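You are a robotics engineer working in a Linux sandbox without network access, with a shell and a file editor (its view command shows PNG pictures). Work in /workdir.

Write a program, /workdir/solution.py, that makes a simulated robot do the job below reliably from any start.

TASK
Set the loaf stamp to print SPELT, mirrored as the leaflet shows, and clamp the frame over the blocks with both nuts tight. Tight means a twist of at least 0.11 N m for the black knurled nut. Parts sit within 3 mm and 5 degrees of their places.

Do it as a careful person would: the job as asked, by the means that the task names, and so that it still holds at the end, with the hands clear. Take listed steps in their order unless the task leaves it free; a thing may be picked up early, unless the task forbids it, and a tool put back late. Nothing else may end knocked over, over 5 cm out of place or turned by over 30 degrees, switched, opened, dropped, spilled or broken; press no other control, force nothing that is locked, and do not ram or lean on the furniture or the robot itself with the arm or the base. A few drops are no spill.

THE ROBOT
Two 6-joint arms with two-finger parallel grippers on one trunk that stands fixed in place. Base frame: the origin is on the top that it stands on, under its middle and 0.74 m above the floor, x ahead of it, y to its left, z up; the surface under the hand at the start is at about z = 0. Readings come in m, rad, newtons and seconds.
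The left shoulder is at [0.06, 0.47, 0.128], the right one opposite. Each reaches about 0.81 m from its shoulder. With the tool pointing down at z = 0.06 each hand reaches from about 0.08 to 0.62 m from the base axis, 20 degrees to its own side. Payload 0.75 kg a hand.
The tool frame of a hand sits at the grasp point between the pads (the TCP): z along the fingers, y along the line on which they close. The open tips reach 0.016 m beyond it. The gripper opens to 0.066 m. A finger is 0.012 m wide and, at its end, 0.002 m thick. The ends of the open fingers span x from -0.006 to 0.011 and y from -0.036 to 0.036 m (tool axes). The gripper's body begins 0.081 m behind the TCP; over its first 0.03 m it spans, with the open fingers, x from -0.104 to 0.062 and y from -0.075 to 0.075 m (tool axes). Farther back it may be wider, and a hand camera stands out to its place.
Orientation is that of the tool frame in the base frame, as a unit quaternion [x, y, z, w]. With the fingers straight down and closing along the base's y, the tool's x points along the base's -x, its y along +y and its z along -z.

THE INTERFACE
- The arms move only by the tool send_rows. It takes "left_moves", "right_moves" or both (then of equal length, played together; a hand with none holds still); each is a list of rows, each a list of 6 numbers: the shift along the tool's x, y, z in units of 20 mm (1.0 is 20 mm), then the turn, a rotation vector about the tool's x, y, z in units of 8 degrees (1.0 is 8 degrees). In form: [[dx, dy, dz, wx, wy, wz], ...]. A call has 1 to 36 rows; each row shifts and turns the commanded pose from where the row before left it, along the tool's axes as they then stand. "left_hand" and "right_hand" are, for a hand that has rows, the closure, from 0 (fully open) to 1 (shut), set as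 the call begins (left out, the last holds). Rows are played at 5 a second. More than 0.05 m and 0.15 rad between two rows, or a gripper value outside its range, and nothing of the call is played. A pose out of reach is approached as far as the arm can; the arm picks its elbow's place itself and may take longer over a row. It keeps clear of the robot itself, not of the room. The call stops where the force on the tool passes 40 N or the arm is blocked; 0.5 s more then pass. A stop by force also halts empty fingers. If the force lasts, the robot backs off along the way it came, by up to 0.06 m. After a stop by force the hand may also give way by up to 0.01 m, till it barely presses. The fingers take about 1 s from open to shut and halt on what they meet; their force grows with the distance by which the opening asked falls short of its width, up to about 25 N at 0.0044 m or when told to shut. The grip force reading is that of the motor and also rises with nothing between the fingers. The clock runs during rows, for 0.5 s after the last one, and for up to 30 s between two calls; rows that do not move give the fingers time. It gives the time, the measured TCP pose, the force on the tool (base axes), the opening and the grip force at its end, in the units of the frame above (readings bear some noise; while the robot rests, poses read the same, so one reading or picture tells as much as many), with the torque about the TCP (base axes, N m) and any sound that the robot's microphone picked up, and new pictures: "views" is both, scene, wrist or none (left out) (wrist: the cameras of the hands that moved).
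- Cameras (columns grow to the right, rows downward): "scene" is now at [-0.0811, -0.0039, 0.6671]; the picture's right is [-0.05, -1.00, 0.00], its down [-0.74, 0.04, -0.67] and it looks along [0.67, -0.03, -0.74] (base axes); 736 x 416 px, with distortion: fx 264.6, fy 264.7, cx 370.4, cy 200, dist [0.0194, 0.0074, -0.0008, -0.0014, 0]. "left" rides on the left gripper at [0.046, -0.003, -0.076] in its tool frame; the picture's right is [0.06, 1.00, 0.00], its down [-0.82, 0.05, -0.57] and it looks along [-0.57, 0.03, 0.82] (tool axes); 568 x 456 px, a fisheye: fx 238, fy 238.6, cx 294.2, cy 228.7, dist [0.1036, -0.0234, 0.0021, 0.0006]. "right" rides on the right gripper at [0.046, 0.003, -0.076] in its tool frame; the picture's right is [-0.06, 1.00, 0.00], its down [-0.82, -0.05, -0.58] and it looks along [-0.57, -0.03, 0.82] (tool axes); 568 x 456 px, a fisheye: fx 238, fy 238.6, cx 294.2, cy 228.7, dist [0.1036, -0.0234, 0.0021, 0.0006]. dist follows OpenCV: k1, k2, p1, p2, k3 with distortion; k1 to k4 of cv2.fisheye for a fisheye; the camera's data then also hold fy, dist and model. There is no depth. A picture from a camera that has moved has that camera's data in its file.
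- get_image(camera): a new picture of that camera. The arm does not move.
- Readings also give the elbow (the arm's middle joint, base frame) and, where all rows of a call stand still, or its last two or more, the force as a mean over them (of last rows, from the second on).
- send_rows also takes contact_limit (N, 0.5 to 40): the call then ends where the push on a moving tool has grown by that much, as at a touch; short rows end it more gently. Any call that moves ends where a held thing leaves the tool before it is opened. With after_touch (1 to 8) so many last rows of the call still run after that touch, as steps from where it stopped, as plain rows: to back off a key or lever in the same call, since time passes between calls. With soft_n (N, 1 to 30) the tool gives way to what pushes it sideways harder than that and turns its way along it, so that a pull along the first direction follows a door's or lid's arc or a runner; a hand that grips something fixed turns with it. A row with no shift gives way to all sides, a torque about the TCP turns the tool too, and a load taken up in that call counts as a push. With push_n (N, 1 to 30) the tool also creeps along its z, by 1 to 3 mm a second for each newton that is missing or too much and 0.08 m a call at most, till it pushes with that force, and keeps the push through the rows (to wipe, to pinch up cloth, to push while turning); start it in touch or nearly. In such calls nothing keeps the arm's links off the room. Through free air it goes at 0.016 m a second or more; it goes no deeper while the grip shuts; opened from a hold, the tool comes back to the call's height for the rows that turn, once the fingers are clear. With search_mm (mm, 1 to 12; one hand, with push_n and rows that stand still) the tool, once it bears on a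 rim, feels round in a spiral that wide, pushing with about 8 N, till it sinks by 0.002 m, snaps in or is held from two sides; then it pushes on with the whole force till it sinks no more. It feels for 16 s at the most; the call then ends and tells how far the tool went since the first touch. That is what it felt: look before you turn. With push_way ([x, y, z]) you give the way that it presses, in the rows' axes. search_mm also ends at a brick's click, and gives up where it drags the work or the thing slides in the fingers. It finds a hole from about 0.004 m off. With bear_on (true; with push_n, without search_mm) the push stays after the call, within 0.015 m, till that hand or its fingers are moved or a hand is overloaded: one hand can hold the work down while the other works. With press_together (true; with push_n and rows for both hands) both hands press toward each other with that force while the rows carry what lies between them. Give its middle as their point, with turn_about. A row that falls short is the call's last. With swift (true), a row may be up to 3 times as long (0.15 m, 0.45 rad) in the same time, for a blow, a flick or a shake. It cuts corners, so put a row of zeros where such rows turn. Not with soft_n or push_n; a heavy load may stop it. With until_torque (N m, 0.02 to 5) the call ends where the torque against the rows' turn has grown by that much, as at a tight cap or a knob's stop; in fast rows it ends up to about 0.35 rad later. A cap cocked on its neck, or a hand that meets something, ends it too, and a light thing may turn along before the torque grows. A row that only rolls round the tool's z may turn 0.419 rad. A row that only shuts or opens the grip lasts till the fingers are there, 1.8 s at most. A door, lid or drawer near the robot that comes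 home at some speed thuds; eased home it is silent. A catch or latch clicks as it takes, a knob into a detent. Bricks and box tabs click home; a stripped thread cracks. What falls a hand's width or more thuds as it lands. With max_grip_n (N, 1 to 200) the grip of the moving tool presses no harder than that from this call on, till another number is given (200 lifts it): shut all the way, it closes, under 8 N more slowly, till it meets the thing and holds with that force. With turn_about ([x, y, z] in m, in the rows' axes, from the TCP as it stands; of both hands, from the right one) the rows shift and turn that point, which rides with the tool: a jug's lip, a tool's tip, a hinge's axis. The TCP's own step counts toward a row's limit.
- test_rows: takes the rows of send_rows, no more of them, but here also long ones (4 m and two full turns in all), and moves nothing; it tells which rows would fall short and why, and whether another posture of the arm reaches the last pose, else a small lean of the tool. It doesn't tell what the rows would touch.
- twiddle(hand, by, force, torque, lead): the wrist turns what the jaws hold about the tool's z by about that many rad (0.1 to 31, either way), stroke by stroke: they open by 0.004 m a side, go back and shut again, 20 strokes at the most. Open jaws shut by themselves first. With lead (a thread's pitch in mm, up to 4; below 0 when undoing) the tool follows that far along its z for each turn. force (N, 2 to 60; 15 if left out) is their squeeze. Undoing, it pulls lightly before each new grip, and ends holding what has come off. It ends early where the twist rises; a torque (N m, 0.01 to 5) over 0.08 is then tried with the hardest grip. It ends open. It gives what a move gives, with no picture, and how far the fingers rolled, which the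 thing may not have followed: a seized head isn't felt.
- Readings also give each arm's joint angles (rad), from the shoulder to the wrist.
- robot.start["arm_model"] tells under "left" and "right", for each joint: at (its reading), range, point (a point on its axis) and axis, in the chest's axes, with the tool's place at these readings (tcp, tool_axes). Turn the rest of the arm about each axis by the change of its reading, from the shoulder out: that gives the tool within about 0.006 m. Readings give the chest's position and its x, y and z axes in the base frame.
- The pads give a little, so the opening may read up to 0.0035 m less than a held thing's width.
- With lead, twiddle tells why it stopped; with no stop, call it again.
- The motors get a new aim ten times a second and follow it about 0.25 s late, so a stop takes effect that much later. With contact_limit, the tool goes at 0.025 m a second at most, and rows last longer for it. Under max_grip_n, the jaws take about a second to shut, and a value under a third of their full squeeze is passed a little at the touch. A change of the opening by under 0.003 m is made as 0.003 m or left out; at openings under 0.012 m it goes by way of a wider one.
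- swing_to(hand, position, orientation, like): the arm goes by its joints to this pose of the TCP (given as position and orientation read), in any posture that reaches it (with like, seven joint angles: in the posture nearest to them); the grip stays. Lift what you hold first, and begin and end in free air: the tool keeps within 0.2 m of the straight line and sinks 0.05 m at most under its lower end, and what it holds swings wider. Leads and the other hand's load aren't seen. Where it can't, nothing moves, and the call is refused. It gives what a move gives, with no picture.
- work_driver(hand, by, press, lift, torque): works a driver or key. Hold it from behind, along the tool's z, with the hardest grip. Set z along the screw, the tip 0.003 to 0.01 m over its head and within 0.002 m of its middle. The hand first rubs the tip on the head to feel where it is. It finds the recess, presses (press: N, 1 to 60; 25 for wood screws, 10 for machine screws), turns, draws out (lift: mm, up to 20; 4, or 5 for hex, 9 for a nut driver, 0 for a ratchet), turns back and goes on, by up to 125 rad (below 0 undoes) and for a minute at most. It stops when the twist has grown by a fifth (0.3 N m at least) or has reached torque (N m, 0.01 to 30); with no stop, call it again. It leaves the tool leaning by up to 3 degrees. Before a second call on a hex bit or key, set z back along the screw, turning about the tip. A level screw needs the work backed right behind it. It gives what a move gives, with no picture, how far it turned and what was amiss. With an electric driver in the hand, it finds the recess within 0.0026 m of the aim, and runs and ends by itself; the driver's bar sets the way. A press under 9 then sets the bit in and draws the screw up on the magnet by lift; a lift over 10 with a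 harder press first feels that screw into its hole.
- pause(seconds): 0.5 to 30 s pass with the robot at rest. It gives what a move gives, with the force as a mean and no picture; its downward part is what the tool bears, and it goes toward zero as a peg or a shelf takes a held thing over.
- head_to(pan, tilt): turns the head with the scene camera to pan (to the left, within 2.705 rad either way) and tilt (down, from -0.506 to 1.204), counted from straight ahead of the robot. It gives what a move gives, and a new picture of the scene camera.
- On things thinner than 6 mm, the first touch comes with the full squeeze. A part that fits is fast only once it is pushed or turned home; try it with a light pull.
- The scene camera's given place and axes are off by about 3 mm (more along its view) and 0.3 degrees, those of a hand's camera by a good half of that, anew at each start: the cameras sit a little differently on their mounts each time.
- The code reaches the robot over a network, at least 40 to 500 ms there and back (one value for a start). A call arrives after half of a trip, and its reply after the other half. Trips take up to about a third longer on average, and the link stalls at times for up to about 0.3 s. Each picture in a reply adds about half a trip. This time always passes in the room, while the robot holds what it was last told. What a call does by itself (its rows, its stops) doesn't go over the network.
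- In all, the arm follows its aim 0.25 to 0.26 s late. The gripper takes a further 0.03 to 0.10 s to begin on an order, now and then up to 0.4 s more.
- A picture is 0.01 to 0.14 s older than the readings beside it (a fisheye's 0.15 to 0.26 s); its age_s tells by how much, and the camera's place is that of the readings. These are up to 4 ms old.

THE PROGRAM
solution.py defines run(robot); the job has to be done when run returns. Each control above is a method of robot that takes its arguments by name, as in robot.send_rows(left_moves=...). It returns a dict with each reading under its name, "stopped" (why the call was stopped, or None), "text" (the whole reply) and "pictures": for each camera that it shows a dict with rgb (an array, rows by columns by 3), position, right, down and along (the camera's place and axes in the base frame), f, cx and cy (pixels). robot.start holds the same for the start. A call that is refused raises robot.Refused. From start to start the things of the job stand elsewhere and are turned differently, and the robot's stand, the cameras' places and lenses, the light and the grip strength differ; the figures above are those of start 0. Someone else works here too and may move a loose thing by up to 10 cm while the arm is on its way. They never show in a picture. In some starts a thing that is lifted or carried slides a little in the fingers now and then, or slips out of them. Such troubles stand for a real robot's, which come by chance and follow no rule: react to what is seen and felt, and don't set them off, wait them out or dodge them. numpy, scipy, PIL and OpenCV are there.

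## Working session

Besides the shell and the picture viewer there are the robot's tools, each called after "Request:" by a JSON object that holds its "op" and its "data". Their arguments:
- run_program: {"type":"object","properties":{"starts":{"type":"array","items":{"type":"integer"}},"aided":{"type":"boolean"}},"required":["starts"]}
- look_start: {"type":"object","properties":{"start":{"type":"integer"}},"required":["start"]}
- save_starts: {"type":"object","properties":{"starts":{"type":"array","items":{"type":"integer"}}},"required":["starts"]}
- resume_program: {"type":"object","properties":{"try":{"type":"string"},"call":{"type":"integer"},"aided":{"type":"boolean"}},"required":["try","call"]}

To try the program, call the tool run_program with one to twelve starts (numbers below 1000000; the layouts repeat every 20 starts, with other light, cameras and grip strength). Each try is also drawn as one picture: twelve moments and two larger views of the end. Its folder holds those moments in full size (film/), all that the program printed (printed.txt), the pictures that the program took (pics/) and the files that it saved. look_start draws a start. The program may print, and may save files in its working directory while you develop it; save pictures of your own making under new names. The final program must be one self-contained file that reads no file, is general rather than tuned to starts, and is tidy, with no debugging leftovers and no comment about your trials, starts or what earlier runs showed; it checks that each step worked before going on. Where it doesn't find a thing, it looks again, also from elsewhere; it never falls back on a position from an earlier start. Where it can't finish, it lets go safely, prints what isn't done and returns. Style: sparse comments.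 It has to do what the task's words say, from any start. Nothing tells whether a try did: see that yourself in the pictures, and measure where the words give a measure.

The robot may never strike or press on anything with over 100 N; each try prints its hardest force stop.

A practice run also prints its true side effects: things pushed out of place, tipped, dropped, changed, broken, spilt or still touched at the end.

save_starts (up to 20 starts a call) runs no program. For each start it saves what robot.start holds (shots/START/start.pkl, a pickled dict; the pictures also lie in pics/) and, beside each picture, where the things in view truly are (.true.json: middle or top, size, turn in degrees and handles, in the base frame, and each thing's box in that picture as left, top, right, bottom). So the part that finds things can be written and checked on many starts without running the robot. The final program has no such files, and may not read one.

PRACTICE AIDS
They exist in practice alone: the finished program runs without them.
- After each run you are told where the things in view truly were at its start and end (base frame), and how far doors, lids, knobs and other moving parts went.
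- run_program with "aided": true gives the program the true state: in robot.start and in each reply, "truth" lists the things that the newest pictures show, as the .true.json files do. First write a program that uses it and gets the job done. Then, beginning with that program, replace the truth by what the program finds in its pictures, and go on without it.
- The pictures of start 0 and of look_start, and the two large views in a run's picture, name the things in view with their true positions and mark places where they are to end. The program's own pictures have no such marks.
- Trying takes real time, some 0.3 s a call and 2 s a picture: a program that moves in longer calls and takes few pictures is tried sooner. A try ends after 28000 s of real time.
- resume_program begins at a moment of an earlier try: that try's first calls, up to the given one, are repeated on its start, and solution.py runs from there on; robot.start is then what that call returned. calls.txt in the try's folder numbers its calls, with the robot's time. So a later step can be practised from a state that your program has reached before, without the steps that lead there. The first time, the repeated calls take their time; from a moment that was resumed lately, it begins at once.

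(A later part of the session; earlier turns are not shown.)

Request:
{"op": "run_program", "data": {"starts": [153,154,155,156,157,158,159,160,161,162,163,164]}}

```text
start 153: the program ran to its end; ended at 1020 s after 349 calls; force stops 0; side effects: none; picture: runs/054_start153/film.png
truly, at the start (base frame, m): walnut stamp stock middle [0.365, 0.07, 0.038], turned -90.0 degrees; letter-p block middle [0.323, 0.247, 0.031], turned -121.0 degrees; wheat-ear block middle [0.399, 0.397, 0.031], turned -12.0 degrees; letter-t block middle [0.466, 0.386, 0.03], turned 88.0 degrees; letter-l block middle [0.31, -0.142, 0.03], turned -132.0 degrees; wheat-ear block middle [0.31, -0.195, 0.031], turned 88.0 degrees; letter-s block middle [0.355, -0.271, 0.031], turned -39.0 degrees; letter-e block middle [0.432, 0.333, 0.03], turned -116.0 degrees; keeper frame middle [0.485, 0.04, 0.016], turned -90.0 degrees; black knurled nut middle [0.419, -0.301, 0.019], turned 141.0 degrees; black knurled nut middle [0.463, -0.128, 0.019], turned -60.0 degrees; letter-y block middle [0.39, -0.13, 0.031], turned -94.0 degrees; loaf stamp board middle [0.37, 0.07, 0.006], turned -90.0 degrees; letter-o block middle [0.31, 0.335, 0.031], turned -93.0 degrees; loaf stamp leaflet middle [0.645, -0.17, 0.133], turned -90.0 degrees
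truly, at the end (base frame, m): walnut stamp stock middle [0.366, 0.07, 0.038], turned -90.0 degrees; letter-p block middle [0.366, 0.042, 0.053], turned -90.0 degrees; wheat-ear block middle [0.367, 0.154, 0.053], turned -90.0 degrees; letter-t block middle [0.367, 0.125, 0.052], turned -90.0 degrees; letter-l block middle [0.367, 0.097, 0.052], turned -90.0 degrees; wheat-ear block middle [0.366, -0.014, 0.053], turned -90.0 degrees; letter-s block middle [0.366, 0.014, 0.053], turned -90.0 degrees; letter-e block middle [0.366, 0.07, 0.052], turned -90.0 degrees; keeper frame middle [0.367, 0.07, 0.048], turned -90.0 degrees; black knurled nut middle [0.367, 0.186, 0.058], turned 73.0 degrees; black knurled nut middle [0.366, -0.046, 0.058], turned -81.0 degrees; letter-o block middle [0.31, 0.335, 0.031], turned -93.0 degrees; letter-y block middle [0.39, -0.13, 0.031], turned -94.0 degrees; loaf stamp board middle [0.37, 0.07, 0.006], turned -90.0 degrees; napkin middle [0.548, -0.566, 0.026], its own corners [[0.475, -0.494, 0.001], [0.531, -0.618, 0.001], [0.5, -0.659, 0.01], [0.69, -0.5, 0.003]], 23% lying open; dark trug handle middle [0.425, 0.69, 0.008], turned -90.0 degrees
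The stamp is set and clamped.

start 154: the program ran to its end; ended at 1182 s after 368 calls; force stops 0; side effects: none; picture: runs/054_start154/film.png
truly, at the start (base frame, m): walnut stamp stock middle [0.33, 0.156, 0.038], turned 96.0 degrees; letter-p block middle [0.31, 0.37, 0.031], turned -90.0 degrees; wheat-ear block middle [0.435, 0.378, 0.031], turned -38.0 degrees; letter-t block middle [0.456, 0.308, 0.03], turned -16.0 degrees; letter-l block middle [0.31, -0.03, 0.03], turned -88.0 degrees; wheat-ear block middle [0.31, -0.095, 0.031], turned 88.0 degrees; letter-s block middle [0.41, -0.155, 0.031], turned -101.0 degrees; letter-e block middle [0.508, 0.357, 0.03], turned 98.0 degrees; keeper frame middle [0.485, 0.14, 0.016], turned -90.0 degrees; black knurled nut middle [0.493, -0.167, 0.019], turned 165.0 degrees; black knurled nut middle [0.474, -0.064, 0.019], turned -67.0 degrees; letter-y block middle [0.39, -0.03, 0.031], turned -94.0 degrees; loaf stamp board middle [0.37, 0.17, 0.006], turned -90.0 degrees; loaf stamp leaflet middle [0.645, -0.07, 0.133], turned -90.0 degrees; letter-o block middle [0.31, 0.435, 0.031], turned -93.0 degrees
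truly, at the end (base frame, m): walnut stamp stock middle [0.331, 0.156, 0.038], turned 95.0 degrees; letter-p block middle [0.329, 0.184, 0.053], turned 95.0 degrees; wheat-ear block middle [0.324, 0.24, 0.053], turned 95.0 degrees; letter-t block middle [0.337, 0.1, 0.052], turned 95.0 degrees; letter-l block middle [0.334, 0.128, 0.052], turned 95.0 degrees; wheat-ear block middle [0.339, 0.073, 0.053], turned 95.0 degrees; letter-s block middle [0.326, 0.212, 0.053], turned -85.0 degrees; letter-e block middle [0.332, 0.156, 0.052], turned 95.0 degrees; keeper frame middle [0.332, 0.156, 0.048], turned -85.0 degrees; black knurled nut middle [0.342, 0.041, 0.058], turned 153.0 degrees; black knurled nut middle [0.321, 0.272, 0.058], turned -85.0 degrees; letter-o block middle [0.31, 0.435, 0.031], turned -93.0 degrees; loaf stamp board middle [0.37, 0.17, 0.006], turned -90.0 degrees; napkin middle [0.548, -0.466, 0.026], its own corners [[0.475, -0.394, 0.001], [0.531, -0.517, 0.001], [0.5, -0.558, 0.01], [0.69, -0.4, 0.003]], 23% lying open; letter-y block middle [0.39, -0.03, 0.031], turned -94.0 degrees
the left arm stopped: stopped in row 5 (left hand): the held thing left the tool; the commanded pose is now the measured one
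the frame slipped from the fingers
The stamp is set and clamped.

start 155: the program ran to its end; ended at 1244 s after 401 calls; force stops 0; side effects: none; picture: runs/054_start155/film.png
truly, at the start (base frame, m): walnut stamp stock middle [0.365, -0.03, 0.038], turned -90.0 degrees; letter-p block middle [0.31, 0.17, 0.031], turned -90.0 degrees; wheat-ear block middle [0.489, 0.28, 0.031], turned 61.0 degrees; letter-t block middle [0.421, 0.201, 0.03], turned 67.0 degrees; letter-l block middle [0.31, -0.23, 0.03], turned -88.0 degrees; wheat-ear block middle [0.31, -0.295, 0.031], turned 88.0 degrees; letter-s block middle [0.371, -0.365, 0.031], turned -111.0 degrees; letter-e block middle [0.569, 0.217, 0.012], turned -152.0 degrees; keeper frame middle [0.485, -0.06, 0.016], turned -90.0 degrees; black knurled nut middle [0.391, -0.275, 0.019], turned -3.0 degrees; black knurled nut middle [0.454, -0.339, 0.019], turned 163.0 degrees; letter-y block middle [0.39, -0.23, 0.031], turned -94.0 degrees; loaf stamp board middle [0.37, -0.03, 0.006], turned -90.0 degrees; letter-o block middle [0.31, 0.235, 0.031], turned -93.0 degrees; loaf stamp leaflet middle [0.645, -0.27, 0.133], turned -90.0 degrees
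truly, at the end (base frame, m): walnut stamp stock middle [0.365, -0.029, 0.038], turned -91.0 degrees; letter-p block middle [0.364, -0.057, 0.053], turned -90.0 degrees; wheat-ear block middle [0.366, 0.055, 0.053], turned -91.0 degrees; letter-t block middle [0.366, 0.027, 0.052], turned -91.0 degrees; letter-l block middle [0.365, -0.001, 0.052], turned -91.0 degrees; wheat-ear block middle [0.364, -0.113, 0.053], turned -91.0 degrees; letter-s block middle [0.364, -0.085, 0.053], turned -91.0 degrees; letter-e block middle [0.365, -0.029, 0.052], turned -90.0 degrees; keeper frame middle [0.365, -0.028, 0.048], turned -91.0 degrees; black knurled nut middle [0.364, -0.145, 0.058], turned -23.0 degrees; black knurled nut middle [0.366, 0.087, 0.058], turned 144.0 degrees; letter-o block middle [0.31, 0.235, 0.031], turned -93.0 degrees; letter-y block middle [0.39, -0.23, 0.031], turned -94.0 degrees; dark trug handle middle [0.425, 0.59, 0.008], turned -90.0 degrees; loaf stamp board middle [0.37, -0.03, 0.006], turned -90.0 degrees; loaf stamp leaflet middle [0.645, -0.27, 0.133], turned -90.0 degrees
The stamp is set and clamped.

start 156: the program ran to its end; ended at 1228 s after 386 calls; force stops 0; side effects: none; picture: runs/054_start156/film.png
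truly, at the start (base frame, m): walnut stamp stock middle [0.365, 0.12, 0.038], turned -90.0 degrees; letter-p block middle [0.31, 0.32, 0.031], turned -90.0 degrees; wheat-ear block middle [0.521, 0.404, 0.031], turned 136.0 degrees; letter-t block middle [0.392, 0.418, 0.03], turned 50.0 degrees; letter-l block middle [0.327, -0.05, 0.03], turned -91.0 degrees; wheat-ear block middle [0.31, -0.145, 0.031], turned 88.0 degrees; letter-s block middle [0.366, -0.244, 0.031], turned 17.0 degrees; letter-e block middle [0.491, 0.279, 0.03], turned 16.0 degrees; keeper frame middle [0.485, 0.09, 0.016], turned -90.0 degrees; black knurled nut middle [0.509, -0.141, 0.019], turned 37.0 degrees; black knurled nut middle [0.451, -0.173, 0.019], turned -62.0 degrees; letter-y block middle [0.39, -0.08, 0.031], turned -94.0 degrees; loaf stamp board middle [0.37, 0.12, 0.006], turned -90.0 degrees; letter-o block middle [0.31, 0.385, 0.031], turned -93.0 degrees; loaf stamp leaflet middle [0.645, -0.12, 0.133], turned -90.0 degrees
truly, at the end (base frame, m): walnut stamp stock middle [0.364, 0.121, 0.038], turned -91.0 degrees; letter-p block middle [0.363, 0.093, 0.053], turned -90.0 degrees; wheat-ear block middle [0.365, 0.204, 0.053], turned -90.0 degrees; letter-t block middle [0.365, 0.176, 0.052], turned -91.0 degrees; letter-l block middle [0.364, 0.149, 0.052], turned -91.0 degrees; wheat-ear block middle [0.363, 0.037, 0.053], turned -91.0 degrees; letter-s block middle [0.363, 0.065, 0.053], turned 90.0 degrees; letter-e block middle [0.364, 0.121, 0.052], turned -91.0 degrees; keeper frame middle [0.363, 0.121, 0.048], turned -91.0 degrees; black knurled nut middle [0.365, 0.237, 0.058], turned 23.0 degrees; black knurled nut middle [0.363, 0.005, 0.058],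 turned -82.0 degrees; letter-o block middle [0.31, 0.385, 0.031], turned -93.0 degrees; loaf stamp board middle [0.37, 0.12, 0.006], turned -90.0 degrees; napkin middle [0.548, -0.516, 0.026], its own corners [[0.475, -0.444, 0.001], [0.531, -0.568, 0.001], [0.5, -0.609, 0.01], [0.69, -0.45, 0.003]], 23% lying open; letter-y block middle [0.39, -0.08, 0.031], turned -94.0 degrees; dark trug handle middle [0.425, 0.74, 0.008], turned -90.0 degrees
The stamp is set and clamped.

start 157: the program ran to its end; ended at 1130 s after 365 calls; force stops 0; side effects: none; picture: runs/054_start157/film.png
truly, at the start (base frame, m): walnut stamp stock middle [0.365, 0.07, 0.038], turned -90.0 degrees; letter-p block middle [0.31, 0.27, 0.031], turned -90.0 degrees; wheat-ear block middle [0.536, 0.253, 0.031], turned 117.0 degrees; letter-t block middle [0.37, 0.267, 0.03], turned 83.0 degrees; letter-l block middle [0.31, -0.13, 0.03], turned -88.0 degrees; wheat-ear block middle [0.307, -0.256, 0.031], turned -143.0 degrees; letter-s block middle [0.458, -0.132, 0.031], turned -162.0 degrees; letter-e block middle [0.45, 0.3, 0.03], turned 125.0 degrees; keeper frame middle [0.485, 0.04, 0.016], turned -90.0 degrees; black knurled nut middle [0.414, -0.246, 0.019], turned 53.0 degrees; black knurled nut middle [0.509, -0.178, 0.019], turned 148.0 degrees; letter-y block middle [0.39, -0.13, 0.031], turned -94.0 degrees; loaf stamp board middle [0.37, 0.07, 0.006], turned -90.0 degrees; letter-o block middle [0.31, 0.335, 0.031], turned -93.0 degrees; loaf stamp leaflet middle [0.645, -0.17, 0.133], turned -90.0 degrees
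truly, at the end (base frame, m): walnut stamp stock middle [0.365, 0.069, 0.038], turned -90.0 degrees; letter-p block middle [0.365, 0.041, 0.053], turned -90.0 degrees; wheat-ear block middle [0.366, 0.153, 0.053], turned -90.0 degrees; letter-t block middle [0.366, 0.125, 0.052], turned -90.0 degrees; letter-l block middle [0.366, 0.097, 0.052], turned -90.0 degrees; wheat-ear block middle [0.365, -0.014, 0.053], turned -90.0 degrees; letter-s block middle [0.365, 0.014, 0.053], turned -90.0 degrees; letter-e block middle [0.366, 0.069, 0.052], turned -90.0 degrees; keeper frame middle [0.366, 0.07, 0.048], turned -90.0 degrees; black knurled nut middle [0.366, 0.185, 0.058], turned 33.0 degrees; black knurled nut middle [0.365, -0.047, 0.058], turned 39.0 degrees; letter-o block middle [0.31, 0.335, 0.031], turned -93.0 degrees; letter-y block middle [0.39, -0.13, 0.031], turned -94.0 degrees; loaf stamp board middle [0.37, 0.07, 0.006], turned -90.0 degrees; napkin middle [0.548, -0.566, 0.026], its own corners [[0.475, -0.494, 0.001], [0.531, -0.618, 0.001], [0.5, -0.659, 0.01], [0.69, -0.5, 0.003]], 23% lying open; dark trug handle middle [0.425, 0.69, 0.008], turned -90.0 degrees
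the block is not where it was
The stamp is set and clamped.

start 158: the program ran to its end; ended at 1136 s after 341 calls; force stops 0; side effects: none; picture: runs/054_start158/film.png
truly, at the start (base frame, m): walnut stamp stock middle [0.348, 0.153, 0.038], turned 92.0 degrees; letter-p block middle [0.31, 0.32, 0.031], turned -90.0 degrees; wheat-ear block middle [0.443, 0.371, 0.031], turned 20.0 degrees; letter-t block middle [0.481, 0.434, 0.03], turned -19.0 degrees; letter-l block middle [0.31, -0.08, 0.03], turned -88.0 degrees; wheat-ear block middle [0.324, -0.147, 0.031], turned 94.0 degrees; letter-s block middle [0.434, -0.251, 0.031], turned -168.0 degrees; letter-e block middle [0.506, 0.303, 0.03], turned 139.0 degrees; keeper frame middle [0.485, 0.09, 0.016], turned -90.0 degrees; black knurled nut middle [0.477, -0.134, 0.019], turned -163.0 degrees; black knurled nut middle [0.365, -0.021, 0.019], turned -122.0 degrees; letter-y block middle [0.39, -0.08, 0.031], turned -94.0 degrees; loaf stamp board middle [0.37, 0.12, 0.006], turned -90.0 degrees; letter-o block middle [0.31, 0.385, 0.031], turned -93.0 degrees; loaf stamp leaflet middle [0.645, -0.12, 0.133], turned -90.0 degrees
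truly, at the end (base frame, m): walnut stamp stock middle [0.349, 0.152, 0.038], turned 92.0 degrees; letter-p block middle [0.348, 0.18, 0.053], turned 91.0 degrees; wheat-ear block middle [0.347, 0.236, 0.053], turned 91.0 degrees; letter-t block middle [0.35, 0.096, 0.052], turned 92.0 degrees; letter-l block middle [0.35, 0.124, 0.052], turned 91.0 degrees; wheat-ear block middle [0.351, 0.068, 0.053], turned 92.0 degrees; letter-s block middle [0.348, 0.208, 0.053], turned 92.0 degrees; letter-e block middle [0.349, 0.152, 0.052], turned 91.0 degrees; keeper frame middle [0.349, 0.152, 0.048], turned -88.0 degrees; black knurled nut middle [0.352, 0.036, 0.058], turned -179.0 degrees; black knurled nut middle [0.346, 0.268, 0.058], turned -135.0 degrees; letter-o block middle [0.31, 0.385, 0.031], turned -93.0 degrees; loaf stamp board middle [0.37, 0.12, 0.006], turned -90.0 degrees; letter-y block middle [0.39, -0.08, 0.031], turned -94.0 degrees; napkin middle [0.548, -0.516, 0.026], its own corners [[0.475, -0.444, 0.001], [0.531, -0.568, 0.001], [0.5, -0.609, 0.01], [0.69, -0.45, 0.003]], 23% lying open; dark trug handle middle [0.425, 0.74, 0.008], turned -90.0 degrees
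The stamp is set and clamped.

start 159: the program ran to its end; ended at 1104 s after 378 calls; force stops 0; side effects: none; picture: runs/054_start159/film.png
truly, at the start (base frame, m): walnut stamp stock middle [0.365, 0.07, 0.038], turned -90.0 degrees; letter-p block middle [0.326, 0.257, 0.031], turned -163.0 degrees; wheat-ear block middle [0.475, 0.372, 0.031], turned 166.0 degrees; letter-t block middle [0.397, 0.278, 0.03], turned -113.0 degrees; letter-l block middle [0.317, -0.108, 0.03], turned 65.0 degrees; wheat-ear block middle [0.321, -0.198, 0.031], turned 104.0 degrees; letter-s block middle [0.503, -0.151, 0.031], turned -94.0 degrees; letter-e block middle [0.38, 0.365, 0.03], turned -4.0 degrees; keeper frame middle [0.485, 0.04, 0.016], turned -90.0 degrees; black knurled nut middle [0.475, -0.207, 0.019], turned 166.0 degrees; black knurled nut middle [0.401, -0.299, 0.019], turned -66.0 degrees; letter-y block middle [0.39, -0.13, 0.031], turned -94.0 degrees; loaf stamp board middle [0.37, 0.07, 0.006], turned -90.0 degrees; letter-o block middle [0.31, 0.335, 0.031], turned -93.0 degrees; loaf stamp leaflet middle [0.645, -0.17, 0.133], turned -90.0 degrees
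truly, at the end (base frame, m): walnut stamp stock middle [0.366, 0.069, 0.038], turned -91.0 degrees; letter-p block middle [0.365, 0.041, 0.053], turned -91.0 degrees; wheat-ear block middle [0.366, 0.153, 0.053], turned -90.0 degrees; letter-t block middle [0.366, 0.125, 0.052], turned -91.0 degrees; letter-l block middle [0.366, 0.097, 0.052], turned -90.0 degrees; wheat-ear block middle [0.365, -0.014, 0.053], turned -91.0 degrees; letter-s block middle [0.365, 0.014, 0.053], turned -91.0 degrees; letter-e block middle [0.366, 0.069, 0.052], turned -90.0 degrees; keeper frame middle [0.366, 0.07, 0.048], turned -91.0 degrees; black knurled nut middle [0.365, -0.047, 0.058], turned 148.0 degrees; black knurled nut middle [0.367, 0.185, 0.058], turned -83.0 degrees; letter-o block middle [0.31, 0.335, 0.031], turned -93.0 degrees; letter-y block middle [0.39, -0.13, 0.031], turned -94.0 degrees; loaf stamp board middle [0.37, 0.07, 0.006], turned -90.0 degrees; napkin middle [0.548, -0.566, 0.026], its own corners [[0.475, -0.494, 0.001], [0.531, -0.617, 0.001], [0.5, -0.658, 0.01], [0.69, -0.5, 0.003]], 23% lying open; dark trug handle middle [0.425, 0.69, 0.008], turned -90.0 degrees
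The stamp is set and clamped.

start 160: the program ran to its end; ended at 1290 s after 400 calls; force stops 0; side effects: none; picture: runs/054_start160/film.png
truly, at the start (base frame, m): walnut stamp stock middle [0.365, 0.07, 0.038], turned -90.0 degrees; letter-p block middle [0.324, 0.268, 0.031], turned 93.0 degrees; wheat-ear block middle [0.557, 0.279, 0.025], turned 88.0 degrees; letter-t block middle [0.524, 0.333, 0.03], turned 144.0 degrees; letter-l block middle [0.31, -0.13, 0.03], turned -88.0 degrees; wheat-ear block middle [0.31, -0.195, 0.031], turned 88.0 degrees; letter-s block middle [0.422, -0.228, 0.031], turned 9.0 degrees; letter-e block middle [0.444, 0.222, 0.03], turned 93.0 degrees; keeper frame middle [0.504, 0.057, 0.016], turned -91.0 degrees; black knurled nut middle [0.344, -0.273, 0.019], turned -132.0 degrees; black knurled nut middle [0.449, -0.152, 0.019], turned 109.0 degrees; letter-y block middle [0.39, -0.13, 0.031], turned -94.0 degrees; loaf stamp board middle [0.37, 0.07, 0.006], turned -90.0 degrees; letter-o block middle [0.31, 0.335, 0.031], turned -93.0 degrees; loaf stamp leaflet middle [0.645, -0.17, 0.133], turned -90.0 degrees
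truly, at the end (base frame, m): walnut stamp stock middle [0.366, 0.072, 0.038], turned -90.0 degrees; letter-p block middle [0.366, 0.043, 0.053], turned -90.0 degrees; wheat-ear block middle [0.365, 0.156, 0.053], turned -90.0 degrees; letter-t block middle [0.366, 0.128, 0.052], turned -90.0 degrees; letter-l block middle [0.366, 0.1, 0.052], turned -90.0 degrees; wheat-ear block middle [0.367, -0.012, 0.053], turned -90.0 degrees; letter-s block middle [0.366, 0.016, 0.053], turned 90.0 degrees; letter-e block middle [0.366, 0.071, 0.052], turned -90.0 degrees; keeper frame middle [0.366, 0.071, 0.048], turned -90.0 degrees; black knurled nut middle [0.366, 0.188, 0.058], turned -151.0 degrees; black knurled nut middle [0.366, -0.044, 0.058], turned 92.0 degrees; letter-o block middle [0.31, 0.335, 0.031], turned -93.0 degrees; letter-y block middle [0.39, -0.13, 0.031], turned -94.0 degrees; loaf stamp board middle [0.37, 0.07, 0.006], turned -90.0 degrees; napkin middle [0.548, -0.566, 0.026], its own corners [[0.475, -0.494, 0.001], [0.531, -0.617, 0.001], [0.5, -0.658, 0.01], [0.69, -0.5, 0.003]], 23% lying open; dark trug handle middle [0.425, 0.69, 0.008], turned -90.0 degrees
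The stamp is set and clamped.

start 161: the program ran to its end; ended at 1199 s after 394 calls; force stops 0; side effects: none; picture: runs/054_start161/film.png
truly, at the start (base frame, m): walnut stamp stock middle [0.365, 0.07, 0.038], turned -90.0 degrees; letter-p block middle [0.329, 0.276, 0.031], turned 24.0 degrees; wheat-ear block middle [0.445, 0.24, 0.031], turned -41.0 degrees; letter-t block middle [0.539, 0.273, 0.03], turned 81.0 degrees; letter-l block middle [0.326, -0.14, 0.03], turned -66.0 degrees; wheat-ear block middle [0.319, -0.239, 0.031], turned -97.0 degrees; letter-s block middle [0.432, -0.238, 0.031], turned -38.0 degrees; letter-e block middle [0.381, 0.387, 0.03], turned 3.0 degrees; keeper frame middle [0.478, 0.071, 0.016], turned 92.0 degrees; black knurled nut middle [0.475, -0.142, 0.019], turned -90.0 degrees; black knurled nut middle [0.487, -0.096, 0.019], turned -172.0 degrees; letter-y block middle [0.39, -0.13, 0.031], turned -94.0 degrees; loaf stamp board middle [0.37, 0.07, 0.006], turned -90.0 degrees; letter-o block middle [0.31, 0.335, 0.031], turned -93.0 degrees; loaf stamp leaflet middle [0.645, -0.17, 0.133], turned -90.0 degrees
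truly, at the end (base frame, m): walnut stamp stock middle [0.365, 0.07, 0.038], turned -90.0 degrees; letter-p block middle [0.365, 0.042, 0.053], turned -90.0 degrees; wheat-ear block middle [0.365, 0.153, 0.053], turned -90.0 degrees; letter-t block middle [0.365, 0.126, 0.052], turned -90.0 degrees; letter-l block middle [0.365, 0.098, 0.052], turned -90.0 degrees; wheat-ear block middle [0.365, -0.014, 0.053], turned -90.0 degrees; letter-s block middle [0.365, 0.014, 0.053], turned -90.0 degrees; letter-e block middle [0.365, 0.069, 0.052], turned -90.0 degrees; keeper frame middle [0.365, 0.07, 0.048], turned 90.0 degrees; black knurled nut middle [0.365, 0.186, 0.058], turned -111.0 degrees; black knurled nut middle [0.364, -0.046, 0.058], turned 172.0 degrees; letter-o block middle [0.31, 0.335, 0.031], turned -93.0 degrees; letter-y block middle [0.39, -0.13, 0.031], turned -94.0 degrees; loaf stamp board middle [0.37, 0.07, 0.006], turned -90.0 degrees; napkin middle [0.548, -0.566, 0.026], its own corners [[0.475, -0.494, 0.001], [0.531, -0.617, 0.001], [0.5, -0.658, 0.01], [0.69, -0.5, 0.003]], 23% lying open; dark trug handle middle [0.425, 0.69, 0.008], turned -90.0 degrees
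The stamp is set and clamped.

start 162: the program ran to its end; ended at 1068 s after 326 calls; force stops 0; side effects: none; picture: runs/054_start162/film.png
truly, at the start (base frame, m): walnut stamp stock middle [0.365, 0.07, 0.038], turned -90.0 degrees; letter-p block middle [0.31, 0.27, 0.031], turned -90.0 degrees; wheat-ear block middle [0.516, 0.365, 0.031], turned -67.0 degrees; letter-t block middle [0.442, 0.352, 0.03], turned -73.0 degrees; letter-l block middle [0.31, -0.13, 0.03], turned -88.0 degrees; wheat-ear block middle [0.309, -0.284, 0.031], turned 131.0 degrees; letter-s block middle [0.402, -0.256, 0.031], turned 96.0 degrees; letter-e block middle [0.353, 0.414, 0.03], turned 174.0 degrees; keeper frame middle [0.479, 0.092, 0.016], turned -103.0 degrees; black knurled nut middle [0.439, -0.079, 0.019], turned 12.0 degrees; black knurled nut middle [0.417, -0.191, 0.019], turned 134.0 degrees; letter-y block middle [0.39, -0.13, 0.031], turned -94.0 degrees; loaf stamp board middle [0.37, 0.07, 0.006], turned -90.0 degrees; letter-o block middle [0.31, 0.335, 0.031], turned -93.0 degrees; loaf stamp leaflet middle [0.645, -0.17, 0.133], turned -90.0 degrees
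truly, at the end (base frame, m): walnut stamp stock middle [0.365, 0.07, 0.038], turned -91.0 degrees; letter-p block middle [0.364, 0.042, 0.053], turned -91.0 degrees; wheat-ear block middle [0.366, 0.153, 0.053], turned -91.0 degrees; letter-t block middle [0.365, 0.125, 0.052], turned -91.0 degrees; letter-l block middle [0.365, 0.098, 0.052], turned -91.0 degrees; wheat-ear block middle [0.364, -0.014, 0.053], turned -91.0 degrees; letter-s block middle [0.364, 0.014, 0.053], turned 89.0 degrees; letter-e block middle [0.365, 0.07, 0.052], turned -91.0 degrees; keeper frame middle [0.364, 0.069, 0.048], turned -91.0 degrees; black knurled nut middle [0.363, -0.046, 0.058], turned -35.0 degrees; black knurled nut middle [0.366, 0.186, 0.058], turned 115.0 degrees; letter-o block middle [0.31, 0.335, 0.031], turned -93.0 degrees; letter-y block middle [0.39, -0.13, 0.031], turned -94.0 degrees; loaf stamp board middle [0.37, 0.07, 0.006], turned -90.0 degrees; napkin middle [0.548, -0.566, 0.026], its own corners [[0.475, -0.494, 0.001], [0.531, -0.618, 0.001], [0.5, -0.659, 0.01], [0.69, -0.5, 0.003]], 23% lying open; dark trug handle middle [0.425, 0.69, 0.008], turned -90.0 degrees
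the block is not where it was
The stamp is set and clamped.

start 163: the program ran to its end; ended at 1036 s after 367 calls; force stops 0; side effects: none; picture: runs/054_start163/film.png
truly, at the start (base frame, m): walnut stamp stock middle [0.365, 0.07, 0.038], turned -90.0 degrees; letter-p block middle [0.31, 0.27, 0.031], turned -90.0 degrees; wheat-ear block middle [0.398, 0.241, 0.031], turned 85.0 degrees; letter-t block middle [0.404, 0.363, 0.03], turned 76.0 degrees; letter-l block middle [0.31, -0.13, 0.03], turned -88.0 degrees; wheat-ear block middle [0.318, -0.242, 0.031], turned 170.0 degrees; letter-s block middle [0.418, -0.295, 0.031], turned -25.0 degrees; letter-e block middle [0.441, 0.315, 0.03], turned 83.0 degrees; keeper frame middle [0.49, 0.136, 0.016], turned 96.0 degrees; black knurled nut middle [0.363, -0.185, 0.019], turned 114.0 degrees; black knurled nut middle [0.518, -0.273, 0.019], turned -9.0 degrees; letter-y block middle [0.39, -0.13, 0.031], turned -94.0 degrees; loaf stamp board middle [0.37, 0.07, 0.006], turned -90.0 degrees; letter-o block middle [0.31, 0.335, 0.031], turned -93.0 degrees; loaf stamp leaflet middle [0.645, -0.17, 0.133], turned -90.0 degrees
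truly, at the end (base frame, m): walnut stamp stock middle [0.365, 0.07, 0.038], turned -90.0 degrees; letter-p block middle [0.366, 0.042, 0.053], turned -90.0 degrees; wheat-ear block middle [0.365, 0.153, 0.053], turned -89.0 degrees; letter-t block middle [0.366, 0.126, 0.052], turned -90.0 degrees; letter-l block middle [0.366, 0.098, 0.052], turned -90.0 degrees; wheat-ear block middle [0.366, -0.014, 0.053], turned -90.0 degrees; letter-s block middle [0.366, 0.014, 0.053], turned -90.0 degrees; letter-e block middle [0.366, 0.069, 0.052], turned -90.0 degrees; keeper frame middle [0.366, 0.069, 0.048], turned 90.0 degrees; black knurled nut middle [0.366, -0.046, 0.058], turned 97.0 degrees; black knurled nut middle [0.365, 0.186, 0.058], turned -119.0 degrees; letter-o block middle [0.31, 0.335, 0.031], turned -93.0 degrees; letter-y block middle [0.39, -0.13, 0.031], turned -94.0 degrees; loaf stamp board middle [0.37, 0.07, 0.006], turned -90.0 degrees; napkin middle [0.548, -0.566, 0.026], its own corners [[0.475, -0.494, 0.001], [0.531, -0.618, 0.001], [0.5, -0.659, 0.01], [0.69, -0.5, 0.003]], 23% lying open; dark trug handle middle [0.425, 0.69, 0.008], turned -90.0 degrees
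The stamp is set and clamped.

start 164: the program ran to its end; ended at 1145 s after 368 calls; force stops 0; side effects: none; picture: runs/054_start164/film.png
truly, at the start (base frame, m): walnut stamp stock middle [0.365, 0.07, 0.038], turned -90.0 degrees; letter-p block middle [0.31, 0.27, 0.031], turned -90.0 degrees; wheat-ear block middle [0.493, 0.353, 0.031], turned -4.0 degrees; letter-t block middle [0.377, 0.369, 0.03], turned -97.0 degrees; letter-l block middle [0.326, -0.201, 0.03], turned 178.0 degrees; wheat-ear block middle [0.308, -0.258, 0.031], turned 105.0 degrees; letter-s block middle [0.418, -0.177, 0.031], turned -67.0 degrees; letter-e block middle [0.381, 0.249, 0.03], turned -78.0 degrees; keeper frame middle [0.485, 0.04, 0.016], turned -90.0 degrees; black knurled nut middle [0.395, -0.288, 0.019], turned -7.0 degrees; black knurled nut middle [0.454, -0.227, 0.019], turned 170.0 degrees; letter-y block middle [0.39, -0.13, 0.031], turned -94.0 degrees; loaf stamp board middle [0.37, 0.07, 0.006], turned -90.0 degrees; letter-o block middle [0.31, 0.335, 0.031], turned -93.0 degrees; loaf stamp leaflet middle [0.647, -0.153, 0.133], turned -90.0 degrees
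truly, at the end (base frame, m): walnut stamp stock middle [0.366, 0.069, 0.038], turned -90.0 degrees; letter-p block middle [0.366, 0.041, 0.053], turned -90.0 degrees; wheat-ear block middle [0.366, 0.152, 0.053], turned -90.0 degrees; letter-t block middle [0.366, 0.124, 0.052], turned -90.0 degrees; letter-l block middle [0.366, 0.096, 0.052], turned -90.0 degrees; wheat-ear block middle [0.366, -0.015, 0.053], turned -90.0 degrees; letter-s block middle [0.366, 0.013, 0.053], turned -90.0 degrees; letter-e block middle [0.366, 0.069, 0.052], turned -90.0 degrees; keeper frame middle [0.365, 0.07, 0.048], turned -90.0 degrees; black knurled nut middle [0.366, 0.185, 0.058], turned -42.0 degrees; black knurled nut middle [0.366, -0.047, 0.058], turned 153.0 degrees; letter-o block middle [0.31, 0.335, 0.031], turned -93.0 degrees; letter-y block middle [0.39, -0.13, 0.031], turned -94.0 degrees; loaf stamp board middle [0.37, 0.07, 0.006], turned -90.0 degrees; napkin middle [0.548, -0.566, 0.026], its own corners [[0.475, -0.494, 0.001], [0.531, -0.617, 0.001], [0.5, -0.658, 0.01], [0.69, -0.5, 0.003]], 23% lying open; dark trug handle middle [0.425, 0.69, 0.008], turned -90.0 degrees
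the block is not where it was
The stamp is set and clamped.
```

View /workdir/runs/054_start156/film.png

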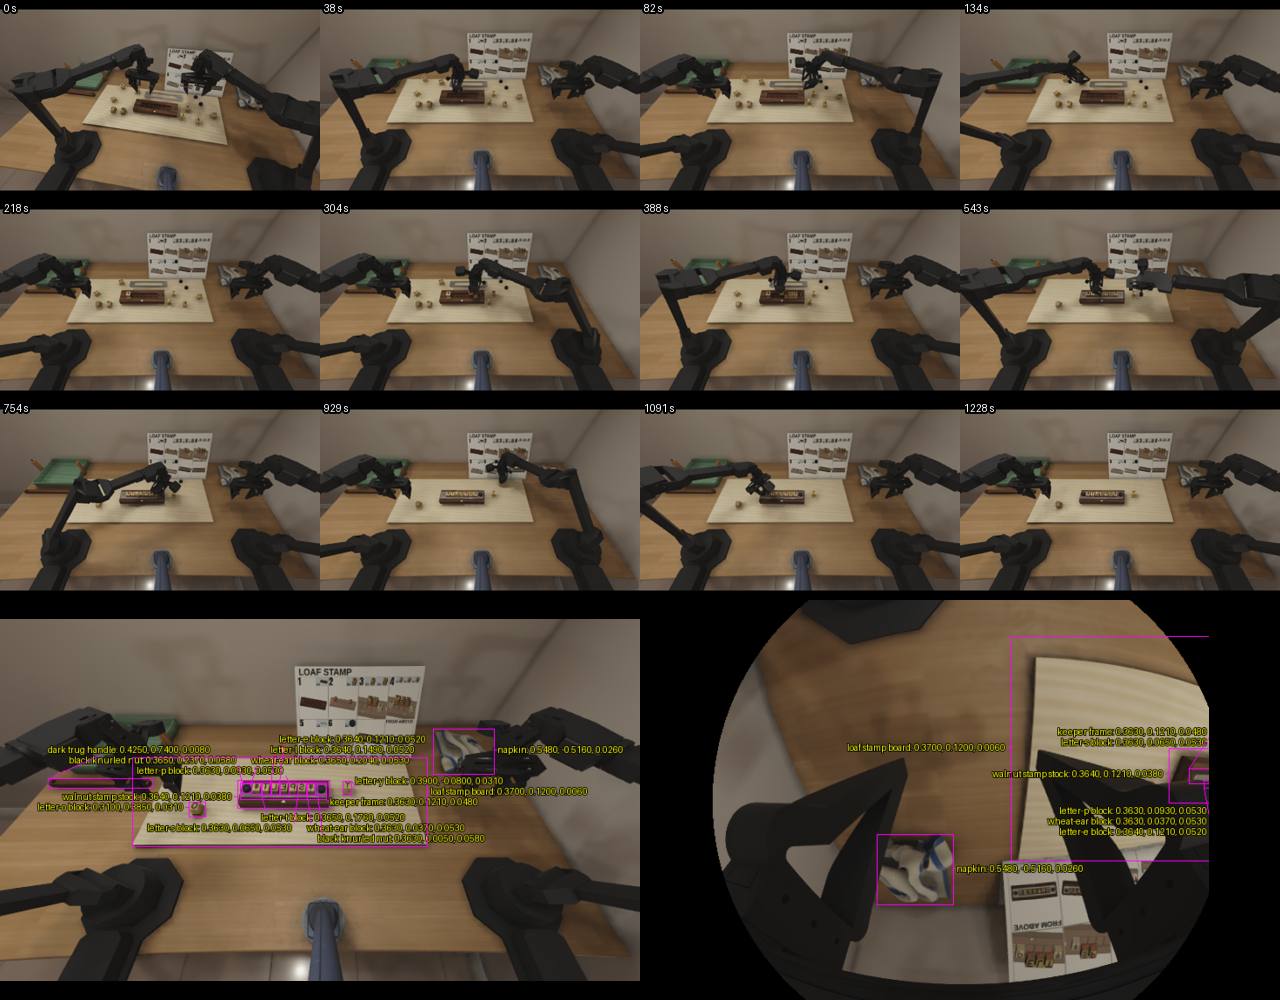

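```bash
cd /workdir; ls runs/054_start156 runs/054_start156/pics | head -100 | tr '\n' ' '; cat runs/054_start154/printed.txt
```

```text
runs/054_start156: calls.txt film film.png pics printed.txt solution.py  runs/054_start156/pics: 000_left.json 000_left.png 000_right.json 000_right.png 000_scene.json 000_scene.png 007_scene.json 007_scene.png 008_left.json 008_left.png 010_left.json 010_left.png 011_left.json 011_left.png 013_left.json 013_left.png 015_left.json 015_left.png 017_left.json 017_left.png 019_left.json 019_left.png 020_left.json 020_left.png 024_right.json 024_right.png 026_right.json 026_right.png 027_right.json 027_right.png 029_right.json 029_right.png 030_right.json 030_right.png 032_right.json 032_right.png 034_right.json 034_right.png 035_right.json 035_right.png 039_left.json 039_left.png 041_left.json 041_left.png 042_left.json 042_left.png 044_left.json 044_left.png 045_left.json 045_left.png 049_left.json 049_left.png 057_left.json 057_left.png 059_left.json 059_left.png 065_left.json 065_left.png 068_right.json 068_right.png 075_right.json 075_right.png 077_right.json 077_right.png 082_right.json 082_right.png 084_right.json 084_right.png 089_right.json 089_right.png 091_right.json 091_right.png 101_right.json 101_right.png 103_right.json 103_right.png 108_right.json 108_right.png 112_left.json 112_left.png 116_left.json 116_left.png 120_left.json 120_left.png 124_left.json 124_left.png 125_left.json 125_left.png 132_left.json 132_left.png 136_left.json the left arm stopped: stopped in row 5 (left hand): the held thing left the tool; the commanded pose is now the measured one
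the frame slipped from the fingers
The stamp is set and clamped.
```

```bash
cd /workdir && python3 - <<'E'
import glob,cv2,numpy as np
ims=[]
for s in (156,154):
    fs=sorted(glob.glob('runs/054_start%d/pics/*.png'%s))
    fs=[f for f in fs if 'scene' not in f]
    pick=[fs[-1],fs[-5]]
    row=[cv2.rotate(cv2.imread(f),cv2.ROTATE_180) for f in pick]; print(pick)
    ims.append(np.hstack(row))
im=np.vstack(ims); im=(255*(im/255.)**.7).astype(np.uint8)
cv2.imwrite('/tmp/end.png',cv2.resize(im,None,fx=1.3,fy=1.3,interpolation=cv2.INTER_CUBIC))
E
```

```text
['runs/054_start156/pics/439_left.png', 'runs/054_start156/pics/352_left.png']
['runs/054_start154/pics/421_left.png', 'runs/054_start154/pics/325_left.png']
```

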